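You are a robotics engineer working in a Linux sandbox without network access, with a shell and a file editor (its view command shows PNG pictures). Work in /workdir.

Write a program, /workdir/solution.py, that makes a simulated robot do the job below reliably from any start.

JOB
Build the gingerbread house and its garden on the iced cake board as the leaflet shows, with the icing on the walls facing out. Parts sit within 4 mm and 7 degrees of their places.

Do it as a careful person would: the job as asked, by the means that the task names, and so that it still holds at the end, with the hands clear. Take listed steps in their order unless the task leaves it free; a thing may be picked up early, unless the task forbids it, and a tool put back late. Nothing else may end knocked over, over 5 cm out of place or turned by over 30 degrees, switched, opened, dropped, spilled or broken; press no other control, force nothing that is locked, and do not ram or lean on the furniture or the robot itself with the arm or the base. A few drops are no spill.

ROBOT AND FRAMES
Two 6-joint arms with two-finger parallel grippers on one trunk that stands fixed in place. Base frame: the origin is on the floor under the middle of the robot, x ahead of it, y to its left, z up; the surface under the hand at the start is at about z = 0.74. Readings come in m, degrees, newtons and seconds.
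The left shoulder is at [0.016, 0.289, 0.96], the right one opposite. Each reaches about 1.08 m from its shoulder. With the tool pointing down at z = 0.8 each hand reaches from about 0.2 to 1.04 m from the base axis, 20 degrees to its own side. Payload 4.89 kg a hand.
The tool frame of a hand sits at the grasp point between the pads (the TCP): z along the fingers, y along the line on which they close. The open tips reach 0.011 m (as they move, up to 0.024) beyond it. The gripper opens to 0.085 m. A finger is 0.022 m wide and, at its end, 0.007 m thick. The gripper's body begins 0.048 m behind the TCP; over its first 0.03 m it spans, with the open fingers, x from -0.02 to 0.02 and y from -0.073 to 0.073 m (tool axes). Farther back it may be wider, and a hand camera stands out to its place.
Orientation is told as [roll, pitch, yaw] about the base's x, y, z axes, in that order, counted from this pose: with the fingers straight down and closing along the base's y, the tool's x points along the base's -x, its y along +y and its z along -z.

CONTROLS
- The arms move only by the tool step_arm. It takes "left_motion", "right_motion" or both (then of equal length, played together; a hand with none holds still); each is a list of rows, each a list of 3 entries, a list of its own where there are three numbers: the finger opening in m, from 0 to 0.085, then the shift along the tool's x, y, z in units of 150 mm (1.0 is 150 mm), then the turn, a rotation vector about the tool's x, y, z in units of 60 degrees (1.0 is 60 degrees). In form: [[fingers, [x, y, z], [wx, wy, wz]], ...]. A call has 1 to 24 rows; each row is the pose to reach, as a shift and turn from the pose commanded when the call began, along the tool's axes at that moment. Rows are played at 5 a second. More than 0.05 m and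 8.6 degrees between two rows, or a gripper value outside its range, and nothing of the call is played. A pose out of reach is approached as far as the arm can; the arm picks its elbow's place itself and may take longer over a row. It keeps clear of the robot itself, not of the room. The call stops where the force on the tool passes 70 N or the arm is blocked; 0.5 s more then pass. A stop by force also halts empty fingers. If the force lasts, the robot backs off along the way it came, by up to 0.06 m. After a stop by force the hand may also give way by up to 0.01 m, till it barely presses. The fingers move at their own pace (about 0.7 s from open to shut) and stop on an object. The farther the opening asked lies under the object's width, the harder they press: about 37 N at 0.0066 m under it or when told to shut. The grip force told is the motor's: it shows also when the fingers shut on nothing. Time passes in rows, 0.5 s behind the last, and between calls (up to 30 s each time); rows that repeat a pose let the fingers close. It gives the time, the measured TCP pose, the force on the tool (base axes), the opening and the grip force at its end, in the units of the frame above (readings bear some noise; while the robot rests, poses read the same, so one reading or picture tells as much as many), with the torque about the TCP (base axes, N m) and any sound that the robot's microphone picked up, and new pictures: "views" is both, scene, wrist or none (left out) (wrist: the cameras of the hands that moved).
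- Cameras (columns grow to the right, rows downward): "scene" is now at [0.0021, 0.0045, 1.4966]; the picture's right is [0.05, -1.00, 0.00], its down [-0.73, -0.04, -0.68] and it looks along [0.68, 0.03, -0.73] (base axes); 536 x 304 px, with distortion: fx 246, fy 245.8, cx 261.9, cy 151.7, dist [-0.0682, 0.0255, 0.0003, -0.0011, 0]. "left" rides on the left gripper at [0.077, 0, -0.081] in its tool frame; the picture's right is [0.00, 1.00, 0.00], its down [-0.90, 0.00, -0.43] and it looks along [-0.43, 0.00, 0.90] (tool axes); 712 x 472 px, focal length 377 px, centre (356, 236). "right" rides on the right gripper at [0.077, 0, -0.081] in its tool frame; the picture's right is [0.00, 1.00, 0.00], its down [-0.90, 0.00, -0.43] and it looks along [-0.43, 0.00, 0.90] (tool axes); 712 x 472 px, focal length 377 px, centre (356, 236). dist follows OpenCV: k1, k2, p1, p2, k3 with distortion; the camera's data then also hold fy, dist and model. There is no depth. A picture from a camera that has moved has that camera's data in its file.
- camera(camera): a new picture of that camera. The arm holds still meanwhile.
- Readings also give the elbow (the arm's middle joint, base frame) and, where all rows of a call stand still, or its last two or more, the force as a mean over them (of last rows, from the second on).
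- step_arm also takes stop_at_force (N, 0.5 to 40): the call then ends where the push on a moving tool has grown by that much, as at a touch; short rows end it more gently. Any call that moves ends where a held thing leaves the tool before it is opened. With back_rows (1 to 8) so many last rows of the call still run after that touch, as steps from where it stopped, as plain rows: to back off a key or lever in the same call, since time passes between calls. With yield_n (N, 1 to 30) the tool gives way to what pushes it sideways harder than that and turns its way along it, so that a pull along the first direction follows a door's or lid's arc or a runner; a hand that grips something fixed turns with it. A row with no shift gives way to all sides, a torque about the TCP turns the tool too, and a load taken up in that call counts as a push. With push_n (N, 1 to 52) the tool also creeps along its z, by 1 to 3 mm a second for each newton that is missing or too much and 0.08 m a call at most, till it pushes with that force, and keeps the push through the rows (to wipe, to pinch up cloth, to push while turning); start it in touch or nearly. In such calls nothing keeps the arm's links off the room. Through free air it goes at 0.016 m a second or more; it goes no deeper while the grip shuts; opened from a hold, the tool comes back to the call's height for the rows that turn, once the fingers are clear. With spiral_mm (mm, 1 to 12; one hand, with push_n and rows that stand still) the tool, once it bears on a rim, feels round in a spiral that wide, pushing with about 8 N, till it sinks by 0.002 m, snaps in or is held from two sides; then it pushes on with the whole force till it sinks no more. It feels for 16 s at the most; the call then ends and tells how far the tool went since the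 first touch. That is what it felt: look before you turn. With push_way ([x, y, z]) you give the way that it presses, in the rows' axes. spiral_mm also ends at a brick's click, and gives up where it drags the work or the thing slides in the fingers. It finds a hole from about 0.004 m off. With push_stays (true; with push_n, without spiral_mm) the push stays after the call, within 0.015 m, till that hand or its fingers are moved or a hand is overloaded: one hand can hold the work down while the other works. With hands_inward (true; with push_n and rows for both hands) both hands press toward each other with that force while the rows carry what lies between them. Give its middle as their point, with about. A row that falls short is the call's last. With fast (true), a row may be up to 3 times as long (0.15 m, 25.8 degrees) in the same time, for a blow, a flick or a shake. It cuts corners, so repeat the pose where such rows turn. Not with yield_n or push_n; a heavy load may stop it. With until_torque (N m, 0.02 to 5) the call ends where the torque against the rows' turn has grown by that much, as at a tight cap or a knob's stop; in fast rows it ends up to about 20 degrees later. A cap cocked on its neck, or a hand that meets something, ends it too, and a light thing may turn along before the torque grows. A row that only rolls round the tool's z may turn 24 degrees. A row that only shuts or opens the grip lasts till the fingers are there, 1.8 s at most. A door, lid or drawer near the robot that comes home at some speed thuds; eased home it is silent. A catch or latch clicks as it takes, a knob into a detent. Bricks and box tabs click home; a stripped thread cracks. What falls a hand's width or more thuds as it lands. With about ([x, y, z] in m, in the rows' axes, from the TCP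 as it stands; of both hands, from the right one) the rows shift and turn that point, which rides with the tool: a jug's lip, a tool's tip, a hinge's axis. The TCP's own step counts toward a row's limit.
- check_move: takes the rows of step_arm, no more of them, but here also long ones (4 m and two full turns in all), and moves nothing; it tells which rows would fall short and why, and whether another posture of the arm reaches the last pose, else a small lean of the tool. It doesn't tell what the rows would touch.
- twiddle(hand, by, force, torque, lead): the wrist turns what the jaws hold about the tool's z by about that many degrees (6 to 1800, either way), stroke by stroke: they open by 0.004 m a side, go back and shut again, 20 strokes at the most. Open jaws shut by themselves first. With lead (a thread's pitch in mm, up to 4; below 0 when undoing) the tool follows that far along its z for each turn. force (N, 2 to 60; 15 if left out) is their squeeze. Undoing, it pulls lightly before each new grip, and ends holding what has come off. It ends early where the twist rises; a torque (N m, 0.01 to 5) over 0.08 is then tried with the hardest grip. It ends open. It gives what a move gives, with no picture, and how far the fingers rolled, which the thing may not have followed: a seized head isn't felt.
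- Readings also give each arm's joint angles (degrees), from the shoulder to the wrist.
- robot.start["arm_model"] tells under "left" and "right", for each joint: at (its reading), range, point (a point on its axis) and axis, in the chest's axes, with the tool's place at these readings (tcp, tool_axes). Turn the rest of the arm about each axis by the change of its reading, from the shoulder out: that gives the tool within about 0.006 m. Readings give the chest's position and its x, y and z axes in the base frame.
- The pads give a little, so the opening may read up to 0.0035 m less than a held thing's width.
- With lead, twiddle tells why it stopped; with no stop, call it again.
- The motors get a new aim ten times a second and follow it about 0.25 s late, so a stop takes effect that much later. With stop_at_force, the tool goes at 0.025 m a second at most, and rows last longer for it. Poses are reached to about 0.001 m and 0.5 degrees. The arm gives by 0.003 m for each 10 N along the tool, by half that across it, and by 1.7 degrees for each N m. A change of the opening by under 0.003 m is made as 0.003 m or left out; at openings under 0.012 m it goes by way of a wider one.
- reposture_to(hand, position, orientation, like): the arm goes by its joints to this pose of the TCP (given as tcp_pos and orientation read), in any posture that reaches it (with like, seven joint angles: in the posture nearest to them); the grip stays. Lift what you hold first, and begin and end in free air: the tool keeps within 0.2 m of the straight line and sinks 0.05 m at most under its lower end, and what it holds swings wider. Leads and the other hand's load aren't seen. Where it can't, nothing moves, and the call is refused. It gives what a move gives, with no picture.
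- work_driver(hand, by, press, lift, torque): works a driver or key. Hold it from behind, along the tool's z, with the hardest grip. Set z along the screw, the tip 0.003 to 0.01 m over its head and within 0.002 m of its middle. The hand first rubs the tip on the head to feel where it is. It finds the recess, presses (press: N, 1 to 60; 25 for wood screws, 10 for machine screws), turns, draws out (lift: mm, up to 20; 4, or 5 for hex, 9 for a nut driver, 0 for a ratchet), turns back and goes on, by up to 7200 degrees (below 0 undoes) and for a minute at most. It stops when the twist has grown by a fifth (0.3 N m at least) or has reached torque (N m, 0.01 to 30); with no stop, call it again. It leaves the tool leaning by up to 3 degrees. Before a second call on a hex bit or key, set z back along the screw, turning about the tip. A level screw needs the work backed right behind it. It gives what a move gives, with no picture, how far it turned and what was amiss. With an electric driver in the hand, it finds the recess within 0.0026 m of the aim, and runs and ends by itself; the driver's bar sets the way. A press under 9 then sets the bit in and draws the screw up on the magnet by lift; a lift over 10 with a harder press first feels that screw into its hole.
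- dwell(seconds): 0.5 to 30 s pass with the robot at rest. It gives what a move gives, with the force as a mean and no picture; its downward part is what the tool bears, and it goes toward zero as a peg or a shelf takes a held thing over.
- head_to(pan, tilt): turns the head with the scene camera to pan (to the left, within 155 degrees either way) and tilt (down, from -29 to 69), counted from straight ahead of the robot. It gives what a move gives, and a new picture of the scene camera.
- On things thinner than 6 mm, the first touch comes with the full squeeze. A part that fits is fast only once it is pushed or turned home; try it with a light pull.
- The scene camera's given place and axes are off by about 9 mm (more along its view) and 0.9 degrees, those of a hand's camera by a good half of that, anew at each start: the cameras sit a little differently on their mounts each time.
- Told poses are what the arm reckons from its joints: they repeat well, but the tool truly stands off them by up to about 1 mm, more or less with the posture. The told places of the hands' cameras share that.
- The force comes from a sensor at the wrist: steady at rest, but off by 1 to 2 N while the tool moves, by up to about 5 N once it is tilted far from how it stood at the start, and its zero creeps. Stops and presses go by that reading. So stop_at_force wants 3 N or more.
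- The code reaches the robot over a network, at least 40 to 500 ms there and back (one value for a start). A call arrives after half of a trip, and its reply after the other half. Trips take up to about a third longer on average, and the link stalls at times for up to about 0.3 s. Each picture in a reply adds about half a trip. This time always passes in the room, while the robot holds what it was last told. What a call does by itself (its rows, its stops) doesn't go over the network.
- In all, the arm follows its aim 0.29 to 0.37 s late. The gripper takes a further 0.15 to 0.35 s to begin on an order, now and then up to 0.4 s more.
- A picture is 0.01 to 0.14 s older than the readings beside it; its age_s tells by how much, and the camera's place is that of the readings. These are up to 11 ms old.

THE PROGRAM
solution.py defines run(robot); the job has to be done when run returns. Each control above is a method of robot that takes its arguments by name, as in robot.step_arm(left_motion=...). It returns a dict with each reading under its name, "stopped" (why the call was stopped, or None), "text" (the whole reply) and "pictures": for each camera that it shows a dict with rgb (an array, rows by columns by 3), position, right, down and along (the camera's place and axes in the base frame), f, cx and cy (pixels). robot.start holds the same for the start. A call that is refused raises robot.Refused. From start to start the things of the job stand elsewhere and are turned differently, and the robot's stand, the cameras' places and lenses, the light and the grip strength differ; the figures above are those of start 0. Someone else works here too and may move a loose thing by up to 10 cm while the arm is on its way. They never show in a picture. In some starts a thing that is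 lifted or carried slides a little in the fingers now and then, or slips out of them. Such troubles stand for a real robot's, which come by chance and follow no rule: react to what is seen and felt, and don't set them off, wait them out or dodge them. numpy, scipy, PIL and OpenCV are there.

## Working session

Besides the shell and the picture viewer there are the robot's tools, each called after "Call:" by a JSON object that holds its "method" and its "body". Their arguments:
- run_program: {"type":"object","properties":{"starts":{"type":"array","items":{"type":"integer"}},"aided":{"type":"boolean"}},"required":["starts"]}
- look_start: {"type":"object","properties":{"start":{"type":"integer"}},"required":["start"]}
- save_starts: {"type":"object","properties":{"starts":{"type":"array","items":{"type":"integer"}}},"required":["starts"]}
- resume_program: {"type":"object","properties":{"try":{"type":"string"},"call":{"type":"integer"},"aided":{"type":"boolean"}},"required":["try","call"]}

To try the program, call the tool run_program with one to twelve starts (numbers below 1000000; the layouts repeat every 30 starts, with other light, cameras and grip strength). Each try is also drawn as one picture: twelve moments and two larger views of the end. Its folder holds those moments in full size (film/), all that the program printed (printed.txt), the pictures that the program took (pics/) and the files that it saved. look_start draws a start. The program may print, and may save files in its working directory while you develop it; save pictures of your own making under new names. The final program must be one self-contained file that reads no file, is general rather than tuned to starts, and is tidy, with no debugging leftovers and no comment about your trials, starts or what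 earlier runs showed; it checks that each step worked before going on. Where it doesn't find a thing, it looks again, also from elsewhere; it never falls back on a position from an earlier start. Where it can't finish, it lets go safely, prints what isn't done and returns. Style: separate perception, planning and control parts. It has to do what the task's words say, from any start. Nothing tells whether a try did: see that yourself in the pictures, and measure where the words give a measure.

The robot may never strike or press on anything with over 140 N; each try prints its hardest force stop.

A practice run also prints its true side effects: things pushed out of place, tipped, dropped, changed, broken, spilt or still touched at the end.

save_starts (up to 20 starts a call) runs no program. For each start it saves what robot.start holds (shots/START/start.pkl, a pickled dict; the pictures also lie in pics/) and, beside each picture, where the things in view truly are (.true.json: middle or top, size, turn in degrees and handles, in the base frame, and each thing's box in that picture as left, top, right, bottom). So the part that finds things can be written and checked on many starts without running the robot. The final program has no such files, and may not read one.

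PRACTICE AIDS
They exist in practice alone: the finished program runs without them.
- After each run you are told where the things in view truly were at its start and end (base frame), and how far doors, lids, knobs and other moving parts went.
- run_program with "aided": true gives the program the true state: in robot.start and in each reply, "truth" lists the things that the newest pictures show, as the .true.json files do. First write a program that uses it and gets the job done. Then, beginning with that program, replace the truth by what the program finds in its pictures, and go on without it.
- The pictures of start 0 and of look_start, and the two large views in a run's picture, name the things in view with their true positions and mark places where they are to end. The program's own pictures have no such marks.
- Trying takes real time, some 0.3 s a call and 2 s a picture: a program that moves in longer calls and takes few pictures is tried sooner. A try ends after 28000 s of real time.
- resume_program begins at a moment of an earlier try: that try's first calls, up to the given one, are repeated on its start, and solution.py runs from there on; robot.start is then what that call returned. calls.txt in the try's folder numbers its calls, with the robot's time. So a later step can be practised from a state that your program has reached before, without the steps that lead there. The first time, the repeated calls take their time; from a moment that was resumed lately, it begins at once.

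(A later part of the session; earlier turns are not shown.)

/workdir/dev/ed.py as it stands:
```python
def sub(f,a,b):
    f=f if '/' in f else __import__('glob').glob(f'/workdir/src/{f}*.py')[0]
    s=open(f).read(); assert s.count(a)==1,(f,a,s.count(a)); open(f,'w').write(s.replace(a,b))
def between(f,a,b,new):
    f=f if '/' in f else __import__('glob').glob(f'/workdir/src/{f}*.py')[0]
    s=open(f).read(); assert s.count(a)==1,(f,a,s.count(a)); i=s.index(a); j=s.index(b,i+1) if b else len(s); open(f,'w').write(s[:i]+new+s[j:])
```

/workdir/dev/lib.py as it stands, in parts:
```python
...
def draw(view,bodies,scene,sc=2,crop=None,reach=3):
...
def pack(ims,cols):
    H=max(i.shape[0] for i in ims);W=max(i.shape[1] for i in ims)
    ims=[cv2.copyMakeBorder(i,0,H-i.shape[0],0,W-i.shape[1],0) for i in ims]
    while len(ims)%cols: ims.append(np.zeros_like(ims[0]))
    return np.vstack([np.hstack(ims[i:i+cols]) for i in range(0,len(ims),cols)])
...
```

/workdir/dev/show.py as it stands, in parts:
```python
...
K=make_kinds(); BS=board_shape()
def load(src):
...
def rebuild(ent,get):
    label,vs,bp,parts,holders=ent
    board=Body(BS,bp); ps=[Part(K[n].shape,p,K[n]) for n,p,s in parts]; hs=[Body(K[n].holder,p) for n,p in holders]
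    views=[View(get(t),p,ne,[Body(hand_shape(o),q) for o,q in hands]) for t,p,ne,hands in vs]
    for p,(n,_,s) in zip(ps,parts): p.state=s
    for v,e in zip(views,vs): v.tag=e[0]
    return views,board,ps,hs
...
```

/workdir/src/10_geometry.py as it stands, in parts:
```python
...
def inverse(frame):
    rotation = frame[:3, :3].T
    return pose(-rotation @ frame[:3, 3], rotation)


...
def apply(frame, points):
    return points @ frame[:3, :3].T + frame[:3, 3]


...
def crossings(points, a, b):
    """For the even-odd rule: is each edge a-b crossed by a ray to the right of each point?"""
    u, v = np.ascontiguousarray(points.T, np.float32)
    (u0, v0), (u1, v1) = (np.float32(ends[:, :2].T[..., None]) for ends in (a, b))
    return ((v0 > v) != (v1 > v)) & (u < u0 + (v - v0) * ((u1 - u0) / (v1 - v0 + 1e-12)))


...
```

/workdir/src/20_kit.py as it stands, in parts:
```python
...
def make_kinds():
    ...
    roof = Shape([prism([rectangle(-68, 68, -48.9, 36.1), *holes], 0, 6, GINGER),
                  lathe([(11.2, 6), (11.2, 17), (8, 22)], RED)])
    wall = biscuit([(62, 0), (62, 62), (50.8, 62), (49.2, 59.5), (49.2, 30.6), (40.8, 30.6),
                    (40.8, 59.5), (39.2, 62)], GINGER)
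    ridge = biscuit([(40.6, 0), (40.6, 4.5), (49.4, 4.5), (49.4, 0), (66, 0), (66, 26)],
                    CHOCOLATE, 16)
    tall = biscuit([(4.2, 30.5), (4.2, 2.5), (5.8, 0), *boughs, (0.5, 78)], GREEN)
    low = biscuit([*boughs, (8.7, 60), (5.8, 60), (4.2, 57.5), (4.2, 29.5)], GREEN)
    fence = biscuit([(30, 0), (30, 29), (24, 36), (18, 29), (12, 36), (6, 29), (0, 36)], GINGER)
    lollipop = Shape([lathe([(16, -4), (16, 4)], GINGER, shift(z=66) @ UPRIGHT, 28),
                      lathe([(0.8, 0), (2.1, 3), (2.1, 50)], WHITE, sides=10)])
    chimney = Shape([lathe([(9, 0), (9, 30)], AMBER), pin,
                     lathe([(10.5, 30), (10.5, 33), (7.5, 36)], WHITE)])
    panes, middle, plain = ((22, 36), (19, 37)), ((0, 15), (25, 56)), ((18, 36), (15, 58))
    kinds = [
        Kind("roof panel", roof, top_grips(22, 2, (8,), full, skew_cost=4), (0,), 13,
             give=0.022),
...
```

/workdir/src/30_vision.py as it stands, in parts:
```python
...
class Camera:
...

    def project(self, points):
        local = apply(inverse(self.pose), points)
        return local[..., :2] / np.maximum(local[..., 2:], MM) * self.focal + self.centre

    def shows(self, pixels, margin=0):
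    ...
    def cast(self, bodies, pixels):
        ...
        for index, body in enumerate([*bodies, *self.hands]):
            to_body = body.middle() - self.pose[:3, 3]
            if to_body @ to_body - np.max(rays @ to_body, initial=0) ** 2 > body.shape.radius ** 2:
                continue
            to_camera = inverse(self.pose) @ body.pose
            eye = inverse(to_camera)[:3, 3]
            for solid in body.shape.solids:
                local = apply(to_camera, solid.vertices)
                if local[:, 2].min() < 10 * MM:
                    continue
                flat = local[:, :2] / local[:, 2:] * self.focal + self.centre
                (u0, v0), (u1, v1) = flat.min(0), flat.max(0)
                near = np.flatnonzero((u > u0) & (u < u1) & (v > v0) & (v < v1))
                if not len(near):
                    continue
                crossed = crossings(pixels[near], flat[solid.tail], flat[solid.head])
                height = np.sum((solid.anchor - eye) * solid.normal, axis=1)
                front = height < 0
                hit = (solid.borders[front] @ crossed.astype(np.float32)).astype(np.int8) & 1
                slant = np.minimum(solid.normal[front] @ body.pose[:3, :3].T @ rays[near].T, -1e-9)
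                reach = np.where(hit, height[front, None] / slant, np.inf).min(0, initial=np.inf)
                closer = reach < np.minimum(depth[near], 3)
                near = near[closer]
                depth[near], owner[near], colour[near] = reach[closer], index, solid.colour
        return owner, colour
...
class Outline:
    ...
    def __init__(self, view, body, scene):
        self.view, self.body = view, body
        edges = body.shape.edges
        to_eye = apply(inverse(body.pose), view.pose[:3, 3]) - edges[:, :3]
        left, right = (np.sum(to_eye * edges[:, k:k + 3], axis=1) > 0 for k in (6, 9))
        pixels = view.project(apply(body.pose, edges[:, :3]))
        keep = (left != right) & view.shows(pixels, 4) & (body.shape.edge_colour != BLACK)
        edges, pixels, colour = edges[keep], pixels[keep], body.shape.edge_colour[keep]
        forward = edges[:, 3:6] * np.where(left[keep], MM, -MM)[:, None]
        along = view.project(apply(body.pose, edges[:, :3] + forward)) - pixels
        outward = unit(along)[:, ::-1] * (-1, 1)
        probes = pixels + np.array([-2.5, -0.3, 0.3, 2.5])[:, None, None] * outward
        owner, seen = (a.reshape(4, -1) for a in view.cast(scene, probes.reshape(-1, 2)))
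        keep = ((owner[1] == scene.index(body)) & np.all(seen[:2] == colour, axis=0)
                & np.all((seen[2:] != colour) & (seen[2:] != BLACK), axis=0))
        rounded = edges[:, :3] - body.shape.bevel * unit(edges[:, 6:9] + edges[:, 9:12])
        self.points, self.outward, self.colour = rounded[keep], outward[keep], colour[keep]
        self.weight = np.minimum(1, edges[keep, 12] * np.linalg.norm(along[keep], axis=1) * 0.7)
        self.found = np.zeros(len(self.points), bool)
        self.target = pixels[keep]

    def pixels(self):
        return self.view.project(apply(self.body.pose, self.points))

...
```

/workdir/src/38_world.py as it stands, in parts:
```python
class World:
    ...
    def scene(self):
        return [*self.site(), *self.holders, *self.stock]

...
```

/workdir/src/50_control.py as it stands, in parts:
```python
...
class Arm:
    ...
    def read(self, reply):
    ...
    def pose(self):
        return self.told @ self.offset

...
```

```bash
cd /workdir && cat dev/show.py dev/tr.py dev/ed.py; ls; ls runs 2>/dev/null | tail -40
```

```text
"""python dev/show.py RUN|mock.pkl call [call..] : overlays of snapshots"""
import sys,zlib,base64,os
exec(open('/workdir/dev/lib.py').read())
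K=make_kinds(); BS=board_shape()
def load(src):
    if src.endswith('.pkl'):
        store,SN=pickle.load(open(src,'rb'))
        return None,SN,lambda tag:dict(rgb=cv2.imdecode(store[tag],1)[:,:,::-1],f=376.8,cx=356.,cy=236.)
    d=glob.glob(f'/workdir/runs/{src}*')[0]
    z=''.join(l[2:].strip() for l in open(d+'/printed.txt') if l.startswith('@@'))
    log,SN=pickle.loads(zlib.decompress(base64.b85decode(z)))
    files={c:sorted(glob.glob(f'{d}/pics/*_{c}.png'),key=lambda f:int(os.path.basename(f).split('_')[0])) for c in('left','right','scene')}; m={}
    for n,name,kw,o in log:
        for c in o['pictures']:
            if files[c]: m[f'{n:03d}_{c}']=files[c].pop(0)
    get=lambda tag:loadpic(m[tag]); get.files=m
    return log,SN,get
def rebuild(ent,get):
    label,vs,bp,parts,holders=ent
    board=Body(BS,bp); ps=[Part(K[n].shape,p,K[n]) for n,p,s in parts]; hs=[Body(K[n].holder,p) for n,p in holders]
    views=[View(get(t),p,ne,[Body(hand_shape(o),q) for o,q in hands]) for t,p,ne,hands in vs]
    for p,(n,_,s) in zip(ps,parts): p.state=s
    for v,e in zip(views,vs): v.tag=e[0]
    return views,board,ps,hs
if __name__=='__main__':
    log,SN,get=load(sys.argv[1]); ims=[]; sc=float(os.environ.get('SC',1)); crop=os.environ.get('CROP')
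    for want in map(int,sys.argv[2:]):
        ent=min((e for e in SN if e[1]),key=lambda e:abs(max(int(v[0].split('_')[0]) for v in e[1])-want))
        views,board,ps,hs=rebuild(ent,get); print(ent[0],[v.tag for v in views])
        f=[p for p in ps if p.state=='held'] or [p for p in ps if p.state=='built'][-1:] or [board]
        for v in views: ims.append(draw(v,[] if os.environ.get('RAW') else [board]+ps,[board]+ps+hs,sc,(f[0].middle(),*map(int,crop.split(','))) if crop else None))
    cv2.imwrite('/workdir/v/a.png',pack(ims,int(os.environ.get('COLS',2))))
"""estimates against the truth in aided runs"""
import sys; _a=sys.argv[1:]; _n=__name__; __name__='x'
exec(open('/workdir/dev/show.py').read()); __name__=_n
NM={'ridge bar':'chocolate ridge bar','chimney':'wafer chimney','lollipop':'swirl lollipop'}
def truth_of(log,calls,name,mid):
    nm='gumdrop' if 'gumdrop' in name else NM.get(name,name); T=[]
    for c in calls:
        t=log[c][3].get('truth') or []
        T+=[x for x in (t['things'] if isinstance(t,dict) else t) if x['name']==nm]
    T=[t for t in T if np.linalg.norm(np.array(t['centre'])-mid)<.015]
    return min(T,key=lambda t:np.linalg.norm(np.array(t['centre'])-mid)) if T else None
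def runs(a): return [os.path.basename(d) for p in a for d in sorted(glob.glob(f'/workdir/runs/{p}*')) if '@@' in open(d+'/printed.txt').read()]
if __name__=='__main__':
    E={}
    for r in runs(_a):
        log,SN,get=load(r)
        for label,vs,bp,parts,holders in SN:
            if not label.startswith('measure'): continue
            calls=[int(v[0].split('_')[0]) for v in vs]
            for n,p,s in parts:
                if s!='held': continue
                mid=apply(p,K[n].shape.middle); t=truth_of(log,calls,n,mid); tb=truth_of(log,calls,'iced cake board',bp[:3,3])
                if t is None: continue
                e=(mid-t['centre'])*1000; tilt=np.degrees(np.arccos(min(1,p[2,2]))); E.setdefault(n,[]).append([*e,tilt-t['tilt']])
                if np.hypot(*e[:2])>2 or abs(tilt-t['tilt'])>2.5: print(r,calls,n,e,'tilt',round(tilt,1),t['tilt'])
    for n,e in E.items(): e=np.array(e); print(f'{n:16}',len(e),'mean',e.mean(0),'sd',e.std(0),'max',np.abs(e).max(0))
def sub(f,a,b):
    f=f if '/' in f else __import__('glob').glob(f'/workdir/src/{f}*.py')[0]
    s=open(f).read(); assert s.count(a)==1,(f,a,s.count(a)); open(f,'w').write(s.replace(a,b))
def between(f,a,b,new):
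    f=f if '/' in f else __import__('glob').glob(f'/workdir/src/{f}*.py')[0]
    s=open(f).read(); assert s.count(a)==1,(f,a,s.count(a)); i=s.index(a); j=s.index(b,i+1) if b else len(s); open(f,'w').write(s[:i]+new+s[j:])
dev
old
pics
runs
shots
solution.py
src
start0
v
018_start132
018_start133
018_start134
018_start135
018_start136
018_start137
018_start138
018_start139
019_start0
019_start1
019_start2
019_start3
019_start4
019_start5
020_start0
020_start1
020_start100
020_start101
020_start102
020_start103
020_start104
020_start105
020_start2
020_start3
020_start4
020_start5
021_start4
022_start4
023_start0
023_start4
024_start100
024_start2
024_start4
024_start5
025_start100
025_start101
025_start102
025_start2
025_start3
025_start5
```

```bash
cd /workdir && export OMP_NUM_THREADS=1 OPENBLAS_NUM_THREADS=1 && cat dev/lib.py && cp -r src old/src_025 && (ONLY=fence python dev/margins.py 017 > /tmp/m17a.txt & ONLY=fence python dev/margins.py 018 > /tmp/m18a.txt; wait; cat /tmp/m17a.txt /tmp/m18a.txt)
```

```text
import glob,pickle,time
for f in sorted(glob.glob('/workdir/src/*.py')): exec(compile(open(f).read(),f,'exec'))
np.set_printoptions(precision=2,suppress=True,linewidth=160)
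def draw(view,bodies,scene,sc=2,crop=None,reach=3):
    im=cv2.resize(np.clip(view.rgb[:,:,::-1]*170,0,255).astype(np.uint8),None,fx=sc,fy=sc,interpolation=cv2.INTER_CUBIC)
    for b in bodies:
        o=Outline(view,b,scene); o.match(reach); e=o.errors()
        for p,f,r in zip(o.pixels(),o.found,e):
            c=(255,0,255) if not f else (255,255,0) if abs(r)<0.7 else (0,255,255) if r>0 else (255,0,0)
            cv2.circle(im,tuple(np.round(((p+.5)*sc-.5)*16).astype(int)),20,c,-1,cv2.LINE_AA,4)
    if crop is not None:
        c,w,h=crop; c=np.clip(view.project(c),[w/2,h/2],view.size-[w/2,h/2]); x,y=((c-[w/2,h/2])*sc).astype(int); im=im[y:y+int(h*sc),x:x+int(w*sc)]
    return im
def pack(ims,cols):
    H=max(i.shape[0] for i in ims);W=max(i.shape[1] for i in ims)
    ims=[cv2.copyMakeBorder(i,0,H-i.shape[0],0,W-i.shape[1],0) for i in ims]
    while len(ims)%cols: ims.append(np.zeros_like(ims[0]))
    return np.vstack([np.hstack(ims[i:i+cols]) for i in range(0,len(ims),cols)])
def six(T): return np.r_[T[:3,3]*1000,np.degrees(turn_vector(T[:3,:3]))]
import json
def told(o,h): return pose(o[h+'_tcp_pos'],Rotation.from_euler('xyz',o[h+'_orientation'],degrees=True).as_matrix()@np.diag([-1,1,-1]))
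def true_layout(n,K,BS):
    T={}
    for f in glob.glob(f'/workdir/shots/{n%30}/pics/*.true.json'):
        for t in json.load(open(f))['things']: T[(t['name'],tuple(t['centre']))]=t
    g=lambda nm:[t for t in T.values() if t['name']==nm]
    P=lambda t,z:pose([*t['centre'][:2],z])@turn(Z,t['yaw'])
    board=Body(BS,P(g('iced cake board')[0],.748)); parts=[]
    def add(nm,F): parts.append(Part(K[nm].shape,F,K[nm]))
    for nm in('side wall','door gable','window gable'):
        for t in g(nm): add(nm,P(t,.75))
    for t in g('roof panel'): add('roof panel',P(t,.75)@shift(y=6.4))
    add('ridge bar',P(g('chocolate ridge bar')[0],.75)@turn(Z,90))
    F=P(g('wafer chimney')[0],.75)
    for nm,x,y,z in (('chimney',0,0,23),('yellow gumdrop',-50,0,23),('green gumdrop',50,0,23),('red gumdrop',100,0,23),('lollipop',150,0,3),('low tree half',-35,65,0),('low tree half',50,65,0),('tall tree half',-35,115,0),('tall tree half',50,115,0),('fence',135,65,0),('fence',135,115,0)): add(nm,F@shift(x,y,z))
    return board,parts
def render(cam,bodies,sc=1):
    """z-buffer: returns colour id, body index, shade"""
    W,H=cam.size*sc; dep=np.zeros((H,W),np.float32); col=np.full((H,W),-1,np.int8); own=np.full((H,W),-1,np.int16); sh=np.ones((H,W),np.float32)
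    f=cam.focal*sc; c=(cam.centre+.5)*sc-.5; U=((np.arange(W)-c[0])/f).astype(np.float32); Vv=((np.arange(H)-c[1])/f).astype(np.float32)
    for i,b in enumerate(bodies):
        T=inverse(cam.pose)@b.pose
        for s in b.shape.solids:
            L=apply(T,s.vertices)
            if L[:,2].min()<.01: continue
            F=L[:,:2]/L[:,2:]*f+c
            if F[:,0].max()<0 or F[:,1].max()<0 or F[:,0].min()>W or F[:,1].min()>H: continue
            Nn=s.normal@T[:3,:3].T; d=np.sum(Nn*apply(T,s.anchor),1); up=s.normal@b.pose[2,:3]
            if not hasattr(s,'lps'):
                s.lps=[]
                for k in range(len(d)):
                    e=np.flatnonzero(s.face==k); cut=[j+1 for j in range(len(e)-1) if s.head[e[j]]!=s.tail[e[j+1]]]; s.lps.append(np.split(s.tail[e],cut))
            for k in np.flatnonzero(d<-1e-6):
                P=F[s.lps[k][0]]; x0,y0=np.maximum(np.floor(P.min(0)).astype(int),0); x1,y1=np.minimum(np.ceil(P.max(0)).astype(int)+1,(W,H))
                if x1<=x0 or y1<=y0: continue
                m=np.zeros((y1-y0,x1-x0),np.uint8); cv2.fillPoly(m,[np.round((F[l]-(x0,y0))*16).astype(np.int32) for l in s.lps[k]],1,8,4)
                iz=np.minimum((np.float32(Nn[k,0]/d[k])*U[x0:x1]+np.float32(Nn[k,2]/d[k]))+np.float32(Nn[k,1]/d[k])*Vv[y0:y1,None],np.float32(1/L[s.lps[k][0],2].min()))
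                w=np.s_[y0:y1,x0:x1]; m=(m>0)&(iz>dep[w]); dep[w][m]=iz[m]; col[w][m]=s.colour; own[w][m]=i; sh[w][m]=.78+.22*up[k]
    return col,own,sh
PAL={WHITE:(235,235,235),BLACK:(0,0,0),LAWN:(90,200,140),GINGER:(30,100,190),CHOCOLATE:(160,40,100),AMBER:(255,200,0),GREEN:(0,110,0),RED:(0,0,255),YELLOW:(0,255,255)}
def labels(v): return np.clip(sum(v.mask(c)[:,:,None]*np.array(p) for c,p in PAL.items())/(1e-3+sum(v.mask(c) for c in PAL))[:,:,None],0,255).astype(np.uint8)
NOM=squared(pose([.077,0,-.081],np.array([[0,1,0],[-.9026,0,-.4305],[-.4305,0,.9026]]).T))
def loadpic(f):
    d=json.load(open(f[:-3]+'json')); d['rgb']=cv2.imread(f)[:,:,::-1].copy(); return d
held    fence            48 med 0.82 low 0.66(117:351) 0.68(117:334) 0.70(116:338)
left    fence            24 med 0.96 low 0.87(116:341) 0.91(126:331) 0.91(125:344)
pick    fence            24 med 0.79 low 0.66(126:316) 0.67(116:324) 0.68(116:344)
search  fence            24 med 0.56 low 0.43(116) 0.43(115) 0.44(126)
site                     72 med 0.88 low 0.61(118:339) 0.63(118:342) 0.65(120:324)
held    fence            45 med 0.79 low 0.39(128:350) 0.50(128:370) 0.59(139:368)
inspect fence            24 med 0.88 low 0.80(137) 0.84(137) 0.86(138)
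left    fence            22 med 0.94 low 0.87(137:354) 0.90(131:388) 0.90(137:370)
pick    fence            22 med 0.78 low 0.59(137:336) 0.60(131:345) 0.68(137:357)
search  fence            24 med 0.53 low 0.33(133) 0.33(133) 0.37(137)
site                     67 med 0.87 low 0.66(139:344) 0.66(128:350) 0.66(139:347)
```

```bash
cd /workdir && export OMP_NUM_THREADS=1 OPENBLAS_NUM_THREADS=1 && cat > /tmp/f.py <<'E'
import sys; sys.argv=sys.argv[:1]; __name__='x'
exec(open('/workdir/dev/tr.py').read())
ims=[]
for r in ('018_start133','018_start131','018_start128'):
    log,SN,get=load(r)
    for e in [e for e in SN if e[0]=='search'][:2]:
        views,board,ps,hs=rebuild(e,get)
        fh=[h for h in hs if h.shape is K['fence'].holder]
        c=(fh[0].pose[:3,3]+fh[1].pose[:3,3])/2+.015*Z
        if (c[1]>board.pose[1,3])!=('left' in views[0].tag): continue
        for v in views: ims.append(draw(v,[],[],3,(c,120,110)))
cv2.imwrite('/workdir/v/a.png',pack(ims,4))
E
rm -f v/a.png; python /tmp/f.py
```

```text
(no output)
```

View /workdir/v/a.png

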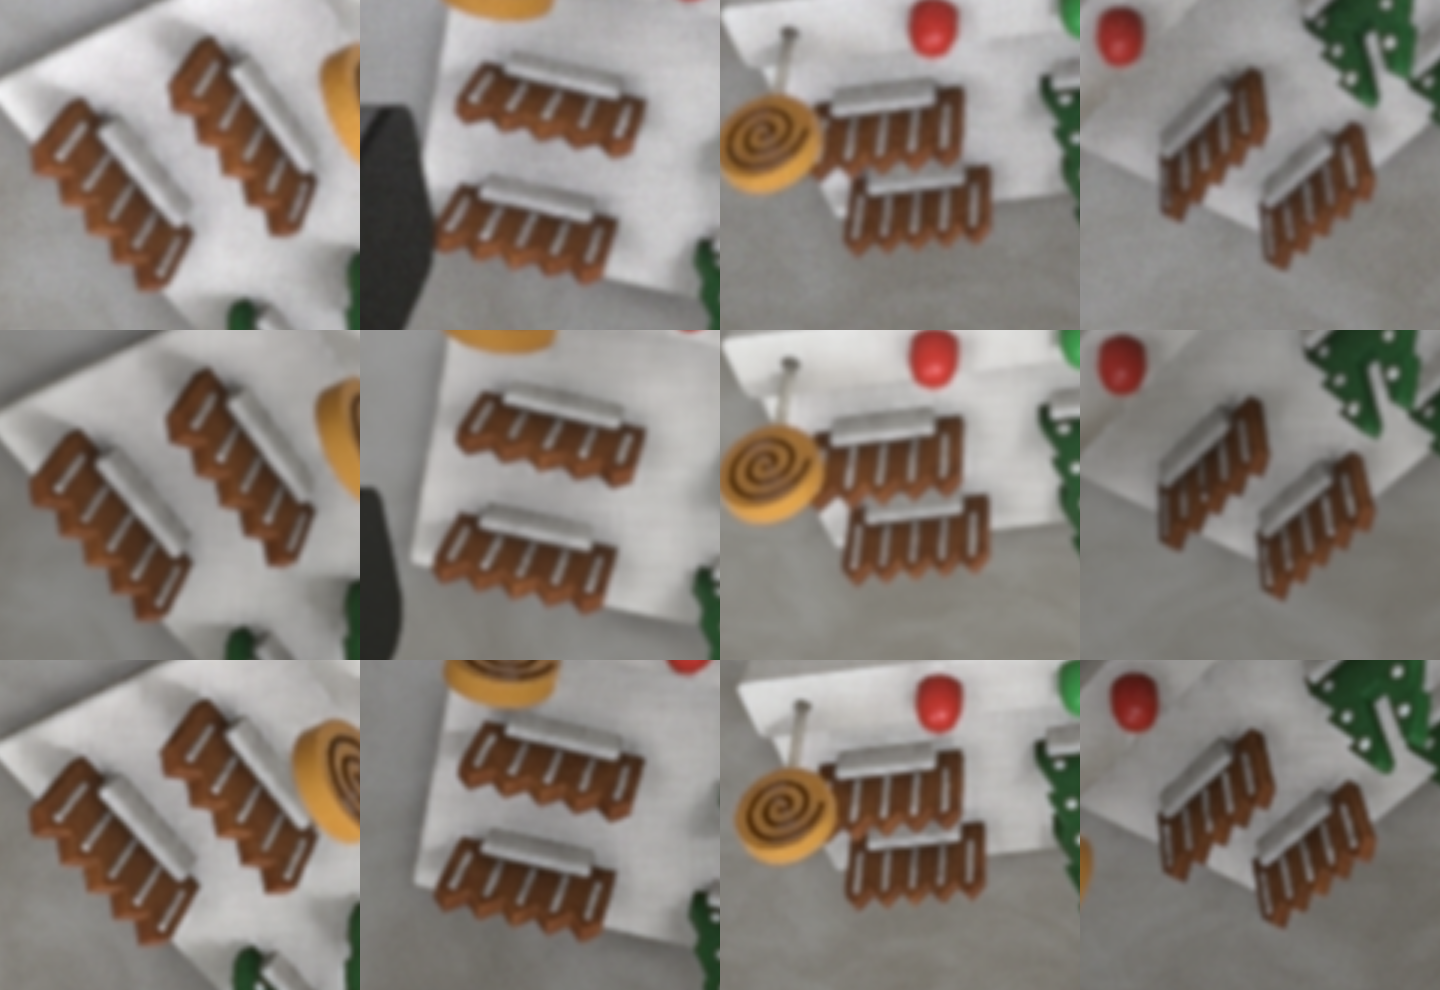

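```bash
cd /workdir && export OMP_NUM_THREADS=1 OPENBLAS_NUM_THREADS=1 && sed -i 's/\bSTONE\b/BROWN/g' src/*.py dev/*.py && python - <<'E'
exec(open('dev/ed.py').read())
sub('20','(6, 29), (0, 36)], GINGER)','(6, 29), (0, 36)], BROWN)')
sub('30','''        keep = ((owner[1] == scene.index(body)) & np.all(seen[:2] == colour, axis=0)
                & np.all((seen[2:] != colour) & (seen[2:] != BLACK), axis=0))''','''        keep = ((owner[1] == scene.index(body)) & np.all(seen[:2] == colour, axis=0)
                & np.all(CONTRASTS[colour, seen[2:]], axis=0))''')
sub('30','''LOOKS_LIKE = {BROWN: (GINGER, CHOCOLATE, AMBER), GINGER: (AMBER,)}
''','''LOOKS_LIKE = {BROWN: (GINGER, CHOCOLATE, AMBER), GINGER: (AMBER, BROWN)}
CONTRASTS = np.array([[behind not in (colour, BLACK, *LOOKS_LIKE.get(colour, ()))
                       for behind in SHADES] for colour in SHADES])
''')
E
(ONLY=fence python dev/margins.py 017 > /tmp/m17a.txt & ONLY=fence python dev/margins.py 018 > /tmp/m18a.txt; wait; cat /tmp/m17a.txt /tmp/m18a.txt)
```

```text
held    fence            48 med 0.86 low 0.36(117:348) 0.44(117:351) 0.44(118:339)
left    fence            24 med 0.97 low 0.89(125:344) 0.90(120:351) 0.91(117:354)
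pick    fence            24 med 0.90 low 0.75(116:344) 0.88(116:324) 0.89(117:320)
search  fence            24 med 0.86 low 0.79(116) 0.80(124) 0.80(116)
site                     72 med 0.87 low 0.61(118:339) 0.63(118:342) 0.65(120:324)
held    fence            45 med 0.83 low 0.33(134:380) 0.35(139:363) 0.41(134:361)
inspect fence            24 med 0.93 low 0.86(137) 0.87(135) 0.87(132)
left    fence            22 med 0.96 low 0.81(131:388) 0.82(134:369) 0.84(134:387)
pick    fence            22 med 0.89 low 0.83(131:368) 0.84(137:357) 0.87(137:336)
search  fence            24 med 0.84 low 0.79(133) 0.79(131) 0.80(137)
site                     67 med 0.87 low 0.66(128:350) 0.66(139:347) 0.66(139:344)
```

```bash
cd /workdir && export OMP_NUM_THREADS=1 OPENBLAS_NUM_THREADS=1 && rm -f v/a.png && SC=2 CROP=380,260 python dev/show.py 018_start134 380 361
```

```text
measure fence ['380_left', '379_right']
measure fence ['361_left', '360_right']
```

View /workdir/v/a.png

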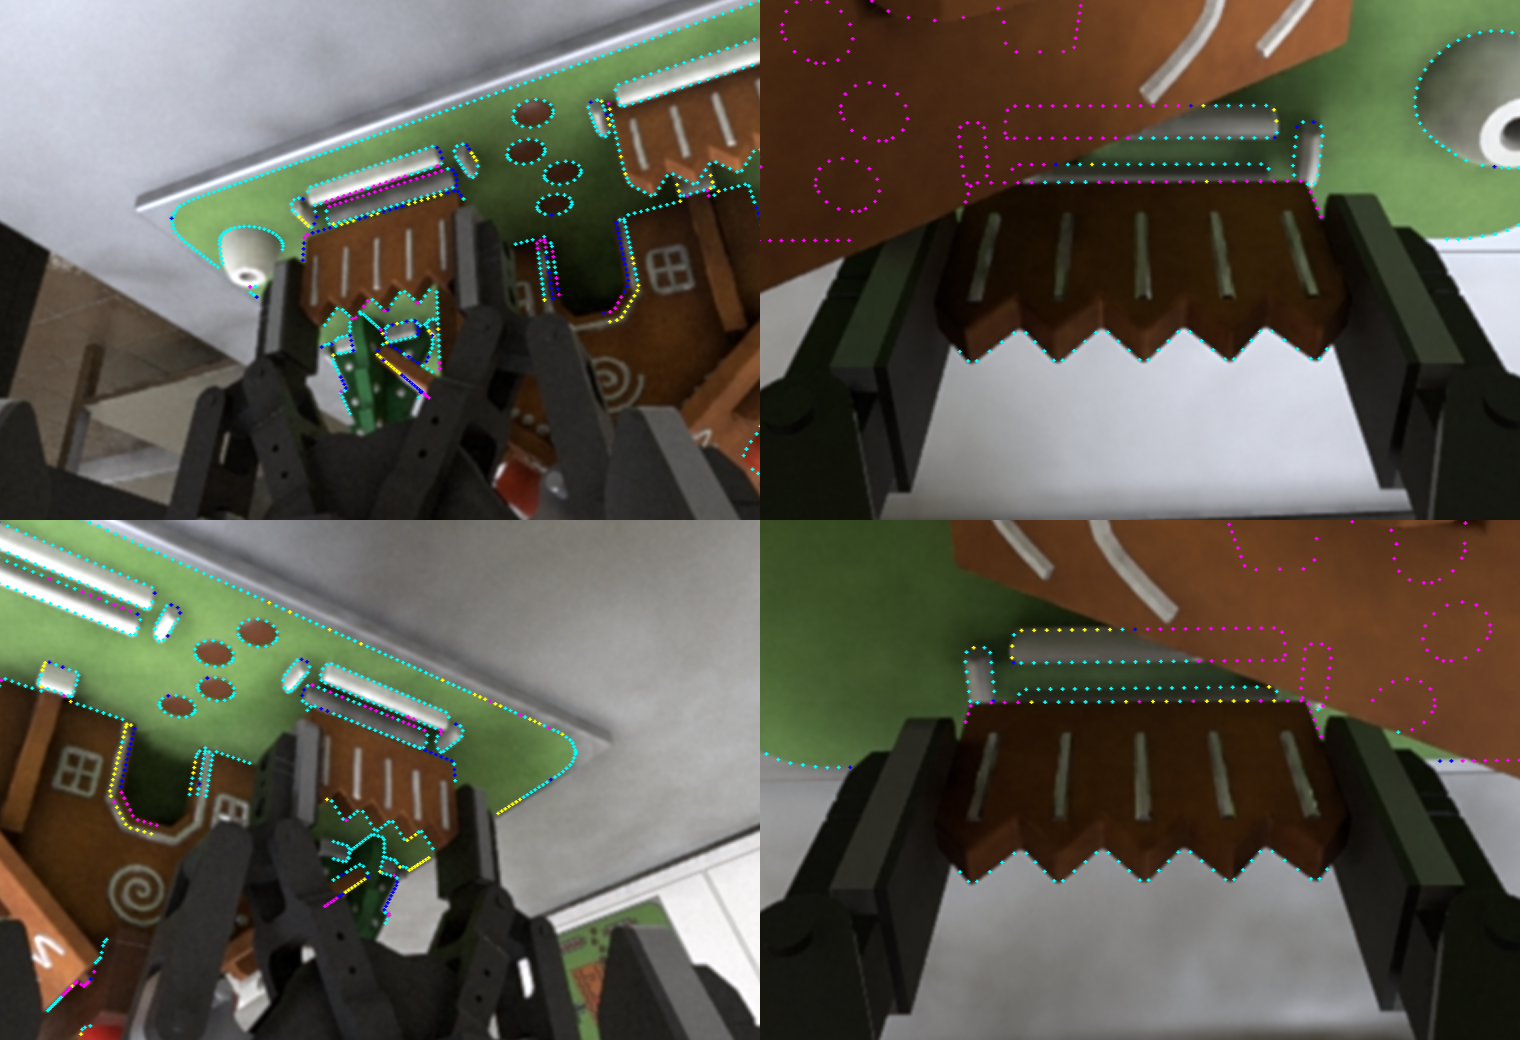

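```bash
cd /workdir && export OMP_NUM_THREADS=1 OPENBLAS_NUM_THREADS=1 && python - <<'E'
exec(open('dev/ed.py').read())
sub('30','BROWN: [(0.20, 0.17, 0.3),','BROWN: [(0.27, 0.34, 0.2), (0.20, 0.17, 0.3),')
sub('30','''    def project(self, points):
        local = apply(inverse(self.pose), points)
        return local[..., :2] / np.maximum(local[..., 2:], MM) * self.focal + self.centre
''','''    def flatten(self, local):
        return local[..., :2] / np.maximum(local[..., 2:], MM) * self.focal + self.centre

    def project(self, points):
        return self.flatten(apply(inverse(self.pose), points))

    def crossed(self, pixels, a, b):
        """The crossings of edges in the camera's frame, which may run on behind the lens."""
        if a[:, 2].min() > MM:
            return crossings(pixels, self.flatten(a), self.flatten(b))
        share = np.clip((MM - a[:, 2:]) / (b[:, 2:] - a[:, 2:] + 1e-12), 0, 1)
        a, cut, b = self.flatten(np.array([a, a + share * (b - a), b]))
        return crossings(pixels, a, cut) ^ crossings(pixels, cut, b)
''')
between('30','''                if local[:, 2].min() < 10 * MM:
                    continue
                flat''','''                height = np.sum((solid.anchor''','''                flat = self.flatten(local)
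                (u0, v0), (u1, v1) = flat.min(0), flat.max(0)
                near = np.flatnonzero((u > u0) & (u < u1) & (v > v0) & (v < v1))
                if not len(near) or local[:, 2].max() < 20 * MM:
                    continue
                crossed = self.crossed(pixels[near], local[solid.tail], local[solid.head])
''')
E
time (python dev/margins.py 017 > /tmp/m17a.txt & python dev/margins.py 018 > /tmp/m18a.txt; wait; cat /tmp/m17a.txt /tmp/m18a.txt)
```

```text
held    chimney          22 med 0.70 low 0.59(121:162) 0.65(116:188) 0.65(127:179)
held    door gable       24 med 0.79 low 0.67(124:100) 0.69(121:086) 0.72(115:090)
held    fence            48 med 0.91 low 0.79(117:351) 0.80(119:330) 0.81(118:360)
held    green gumdrop    25 med 0.74 low 0.61(124:201) 0.61(118:198) 0.62(118:203)
held    lollipop         24 med 0.76 low 0.40(118:380) 0.54(120:371) 0.55(117:371)
held    low tree half    48 med 0.82 low 0.66(127:252) 0.70(127:271) 0.72(121:254)
held    red gumdrop      24 med 0.75 low 0.60(118:244) 0.62(126:235) 0.64(116:243)
held    ridge bar        24 med 0.80 low 0.60(118:123) 0.67(117:108) 0.68(121:108)
held    roof panel       50 med 0.52 low 0.35(120:154) 0.35(119:165) 0.37(124:141)
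held    side wall        52 med 0.89 low 0.78(117:051) 0.78(117:054) 0.82(120:038)
held    tall tree half   48 med 0.87 low 0.67(127:312) 0.72(124:317) 0.73(126:310)
held    window gable     24 med 0.90 low 0.78(120:073) 0.80(124:078) 0.81(116:076)
held    yellow gumdrop   25 med 0.74 low 0.59(117:213) 0.59(118:221) 0.60(121:198)
left    chimney          11 med 0.91 low 0.86(116:191) 0.88(127:182) 0.89(124:186)
left    door gable       12 med 0.98 low 0.95(116:105) 0.96(115:098) 0.96(124:107)
left    fence            24 med 0.99 low 0.96(125:344) 0.97(127:351) 0.98(118:363)
left    green gumdrop    12 med 0.92 low 0.87(118:206) 0.89(124:204) 0.90(119:209)
left    lollipop         12 med 0.89 low 0.74(118:383) 0.75(117:374) 0.77(115:368)
left    low tree half    24 med 0.97 low 0.94(127:274) 0.94(118:288) 0.95(118:269)
left    red gumdrop      12 med 0.95 low 0.92(124:242) 0.93(118:247) 0.93(116:246)
left    ridge bar        12 med 0.96 low 0.88(118:126) 0.90(121:111) 0.95(120:116)
left    roof panel       24 med 0.98 low 0.93(115:161) 0.95(116:170) 0.96(124:165)
left    side wall        24 med 0.97 low 0.95(116:044) 0.96(117:057) 0.96(124:042)
left    tall tree half   24 med 0.97 low 0.95(119:320) 0.95(122:304) 0.96(118:310)
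left    window gable     12 med 0.98 low 0.97(120:082) 0.97(121:076) 0.97(124:088)
left    yellow gumdrop   12 med 0.94 low 0.91(122:206) 0.92(116:227) 0.92(118:229)
pick    chimney          12 med 0.64 low 0.54(126:166) 0.55(116:173) 0.55(124:168)
pick    door gable       12 med 0.96 low 0.88(125:083) 0.91(120:085) 0.91(118:094)
pick    fence            24 med 0.90 low 0.75(116:344) 0.88(116:324) 0.89(117:320)
pick    green gumdrop    12 med 0.82 low 0.79(118:188) 0.80(124:189) 0.81(127:185)
pick    lollipop         12 med 0.86 low 0.75(115:350) 0.75(120:354) 0.81(119:358)
pick    low tree half    24 med 0.88 low 0.75(127:240) 0.79(117:261) 0.82(122:250)
pick    red gumdrop      12 med 0.77 low 0.73(120:217) 0.75(124:226) 0.75(118:232)
pick    ridge bar        12 med 0.90 low 0.87(120:103) 0.88(122:099) 0.89(118:111)
pick    roof panel       24 med 0.89 low 0.79(126:125) 0.83(126:145) 0.83(116:129)
pick    side wall        24 med 0.94 low 0.86(120:020) 0.87(119:020) 0.89(119:042)
pick    tall tree half   24 med 0.87 low 0.80(118:313) 0.81(119:285) 0.82(127:278)
pick    window gable     12 med 0.94 low 0.87(118:070) 0.88(120:065) 0.89(121:057)
pick    yellow gumdrop   12 med 0.72 low 0.64(122:190) 0.67(127:204) 0.69(121:188)
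search  chimney          12 med 0.70 low 0.58(116) 0.65(126) 0.65(124)
search  door gable       12 med 0.88 low 0.79(119) 0.83(118) 0.83(120)
search  fence            24 med 0.86 low 0.79(116) 0.80(124) 0.80(116)
search  green gumdrop    12 med 0.79 low 0.75(118) 0.76(116) 0.77(124)
search  lollipop         12 med 0.91 low 0.86(116) 0.87(118) 0.87(125)
search  low tree half    24 med 0.74 low 0.66(116) 0.68(116) 0.69(118)
search  red gumdrop      12 med 0.73 low 0.72(116) 0.72(118) 0.72(115)
search  ridge bar        12 med 0.85 low 0.80(115) 0.81(116) 0.82(126)
search  roof panel       22 med 0.96 low 0.93(116) 0.93(126) 0.93(124)
search  side wall        24 med 0.92 low 0.86(127) 0.86(116) 0.89(126)
search  tall tree half   24 med 0.81 low 0.72(116) 0.74(116) 0.74(124)
search  window gable     12 med 1.21 low 1.17(119) 1.18(122) 1.18(116)
search  yellow gumdrop   12 med 0.66 low 0.57(116) 0.61(126) 0.61(118)
site                     653 med 0.87 low 0.75(124:317) 0.76(121:297) 0.76(121:294)
held    chimney          22 med 0.65 low 0.56(133:195) 0.56(138:192) 0.58(131:196)
held    door gable       24 med 0.82 low 0.74(137:105) 0.74(137:099) 0.74(135:097)
held    fence            45 med 0.91 low 0.65(139:368) 0.75(134:380) 0.76(130:360)
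held    green gumdrop    24 med 0.77 low 0.56(137:199) 0.66(133:213) 0.66(131:211)
held    lollipop         24 med 0.74 low 0.41(133:444) 0.44(134:413) 0.45(131:409)
held    low tree half    50 med 0.84 low 0.63(138:277) 0.68(138:272) 0.69(138:270)
held    red gumdrop      24 med 0.77 low 0.57(135:241) 0.61(136:325) 0.66(139:249)
held    ridge bar        24 med 0.76 low 0.58(134:133) 0.61(139:128) 0.66(133:130)
held    roof panel       48 med 0.49 low 0.19(131:154) 0.20(131:151) 0.29(128:144)
held    side wall        56 med 0.88 low 0.72(131:063) 0.79(131:049) 0.80(129:060)
held    tall tree half   48 med 0.86 low 0.64(130:328) 0.68(129:340) 0.70(130:305)
held    window gable     24 med 0.91 low 0.71(128:077) 0.74(133:086) 0.76(139:082)
held    yellow gumdrop   24 med 0.77 low 0.69(134:235) 0.70(137:216) 0.70(133:238)
inspect chimney          12 med 0.89 low 0.85(130) 0.88(129) 0.88(133)
inspect door gable       14 med 0.93 low 0.86(137) 0.86(130) 0.89(129)
inspect fence            24 med 0.95 low 0.87(137) 0.90(135) 0.91(132)
inspect green gumdrop    14 med 0.91 low 0.88(128) 0.89(139) 0.89(131)
inspect lollipop         14 med 0.87 low 0.78(133) 0.78(131) 0.81(137)
inspect low tree half    28 med 0.94 low 0.91(131) 0.93(130) 0.93(136)
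inspect red gumdrop      14 med 0.96 low 0.95(133) 0.95(128) 0.95(131)
inspect ridge bar        14 med 0.63 low 0.54(134) 0.54(131) 0.57(139)
inspect roof panel       28 med 0.98 low 0.93(133) 0.94(133) 0.94(131)
inspect side wall        28 med 0.88 low 0.79(132) 0.80(138) 0.81(137)
inspect tall tree half   28 med 0.94 low 0.92(133) 0.92(133) 0.92(130)
inspect window gable     14 med 0.95 low 0.89(133) 0.91(133) 0.92(129)
inspect yellow gumdrop   14 med 0.93 low 0.91(128) 0.92(133) 0.92(133)
left    chimney          11 med 0.90 low 0.86(133:201) 0.88(139:190) 0.88(130:189)
left    door gable       12 med 0.97 low 0.95(137:108) 0.95(134:113) 0.97(136:123)
left    fence            22 med 0.99 low 0.95(131:388) 0.96(130:368) 0.97(138:365)
left    green gumdrop    12 med 0.93 low 0.87(139:211) 0.88(134:224) 0.89(131:217)
left    lollipop         12 med 0.81 low 0.71(131:412) 0.72(128:392) 0.72(139:390)
left    low tree half    24 med 0.97 low 0.92(130:287) 0.94(137:287) 0.95(136:369)
left    red gumdrop      12 med 0.96 low 0.94(134:262) 0.94(133:261) 0.94(139:252)
left    ridge bar        12 med 0.96 low 0.72(139:131) 0.83(134:136) 0.95(133:133)
left    roof panel       24 med 0.97 low 0.94(137:166) 0.94(133:181) 0.94(139:152)
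left    side wall        24 med 0.97 low 0.93(131:069) 0.94(133:070) 0.95(134:050)
left    tall tree half   24 med 0.98 low 0.94(130:331) 0.94(136:411) 0.94(128:313)
left    window gable     12 med 0.99 low 0.94(133:093) 0.96(131:094) 0.97(134:093)
left    yellow gumdrop   12 med 0.95 low 0.91(132:240) 0.93(136:306) 0.93(130:227)
pick    chimney          12 med 0.66 low 0.52(133:184) 0.61(139:174) 0.62(131:182)
pick    door gable       12 med 0.94 low 0.63(134:096) 0.90(128:090) 0.91(131:097)
pick    fence            22 med 0.89 low 0.83(131:368) 0.84(137:357) 0.87(137:336)
pick    green gumdrop    12 med 0.84 low 0.79(131:202) 0.79(133:204) 0.80(130:192)
pick    lollipop         12 med 0.85 low 0.77(132:385) 0.80(129:387) 0.81(128:376)
pick    low tree half    24 med 0.86 low 0.77(130:271) 0.80(133:286) 0.81(134:266)
pick    red gumdrop      12 med 0.79 low 0.73(131:243) 0.73(133:244) 0.76(134:246)
pick    ridge bar        12 med 0.92 low 0.87(128:111) 0.87(131:115) 0.88(132:115)
pick    roof panel       24 med 0.88 low 0.81(130:129) 0.82(134:163) 0.82(137:129)
pick    side wall        24 med 0.94 low 0.70(134:033) 0.87(129:043) 0.88(130:023)
pick    tall tree half   24 med 0.87 low 0.81(137:291) 0.84(131:305) 0.84(135:287)
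pick    window gable     12 med 0.93 low 0.75(134:074) 0.89(129:066) 0.89(132:075)
pick    yellow gumdrop   12 med 0.72 low 0.64(130:209) 0.65(133:222) 0.66(134:227)
search  chimney          12 med 0.69 low 0.54(133) 0.61(130) 0.64(131)
search  door gable       12 med 0.92 low 0.73(130) 0.75(137) 0.78(128)
search  fence            24 med 0.84 low 0.74(131) 0.79(133) 0.80(137)
search  green gumdrop    12 med 0.78 low 0.75(130) 0.75(139) 0.75(133)
search  lollipop         12 med 0.89 low 0.73(131) 0.80(132) 0.85(136)
search  low tree half    24 med 0.75 low 0.58(133) 0.62(133) 0.62(131)
search  red gumdrop      12 med 0.73 low 0.70(131) 0.71(133) 0.71(137)
search  ridge bar        12 med 0.81 low 0.70(129) 0.73(128) 0.73(130)
search  roof panel       21 med 0.95 low 0.92(130) 0.92(133) 0.94(137)
search  side wall        24 med 0.93 low 0.74(130) 0.76(130) 0.77(136)
search  tall tree half   24 med 0.80 low 0.67(133) 0.68(133) 0.70(131)
search  window gable     12 med 1.21 low 1.09(130) 1.12(136) 1.15(137)
search  yellow gumdrop   12 med 0.67 low 0.58(133) 0.61(130) 0.61(131)
site                     650 med 0.88 low 0.72(130:299) 0.74(130:380) 0.76(130:384)
real	1m53.594s
user	3m36.373s
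sys	0m1.434s
```

```bash
cd /workdir && export OMP_NUM_THREADS=1 OPENBLAS_NUM_THREADS=1 && rm -f v/a.png && SC=1.2 python dev/show.py 018_start131 154 172; grep -v '^@@' runs/018_start131/printed.txt | grep -A12 'PLAN 5' | cut -c1-200
```

```text
measure roof panel ['153_left', '154_right']
measure roof panel ['171_left', '170_right']
[135 272s c31] PLAN 5 roof panel left lean 27 at [ 6.4 -0.  34.4] rolls -21 -75 cost 14.1
[142 287s c32]    pick agr 0.95 cov 0.96 err [-0.5 -0.3  0.  -0.2 -0.2 -0.1]
[143 289s c32]    fingers 20.85 21.6 2.1
[145 292s c32]    fingers 20.85 21.6 2.7
[151 306s c35]    rel [ 0.5  1.2 23.9 -0.4 -0.2 -0.4] slid [ 0.6 -0.1 -0.6 -0.1  0.3  0.2] agr 0.87 0.49 cov 0.85 board 0.92 0.91 off 0.6 0.2
[154 312s c36]    rel [ 0.4 -0.  -0.2  0.   0.2  0.4] slid [ 0.5 -0.1 -0.6 -0.1  0.4  0. ] agr 0.68 0.60 cov 0.83 board 0.95 0.89 off 0.8 0.3
[157 316s c37]    rel [ 0.4 -0.4 -1.1 -0.6 -0.2  0.6] slid [1.1 0.8] agr 0.72 0.55 cov 0.97 board 0.96 0.90 off 0.8 0.5
[157 316s c37] PLAN 6 roof panel right lean 0 at [ 0. -0. 32.] rolls 85 73 cost 5.3
[164 328s c38]    pick agr 0.91 cov 0.99 err [-0.   0.1  0.9 -0.2 -0.3  0.2]
[165 329s c38]    fingers 20.85 21.6 2.0
[167 332s c38]    fingers 20.85 21.6 2.3
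[171 339s c39]    rel [ 1.2 -0.5 25.8  0.3  0.1  0.3] slid [ 0.2  0.  -1.4  0.3  0.5 -0.1] agr 0.74 0.85 cov 0.88 board 0.90 0.86 off 0.4 0.8
[176 346s c40]    rel [ 0.3  0.1 -0.  -0.4  0.1  0.3] slid [ 0.1 -0.  -1.3  0.2  0.6 -0.2] agr 0.60 0.64 cov 0.86 board 0.93 0.91 off 0.5 0.6
```

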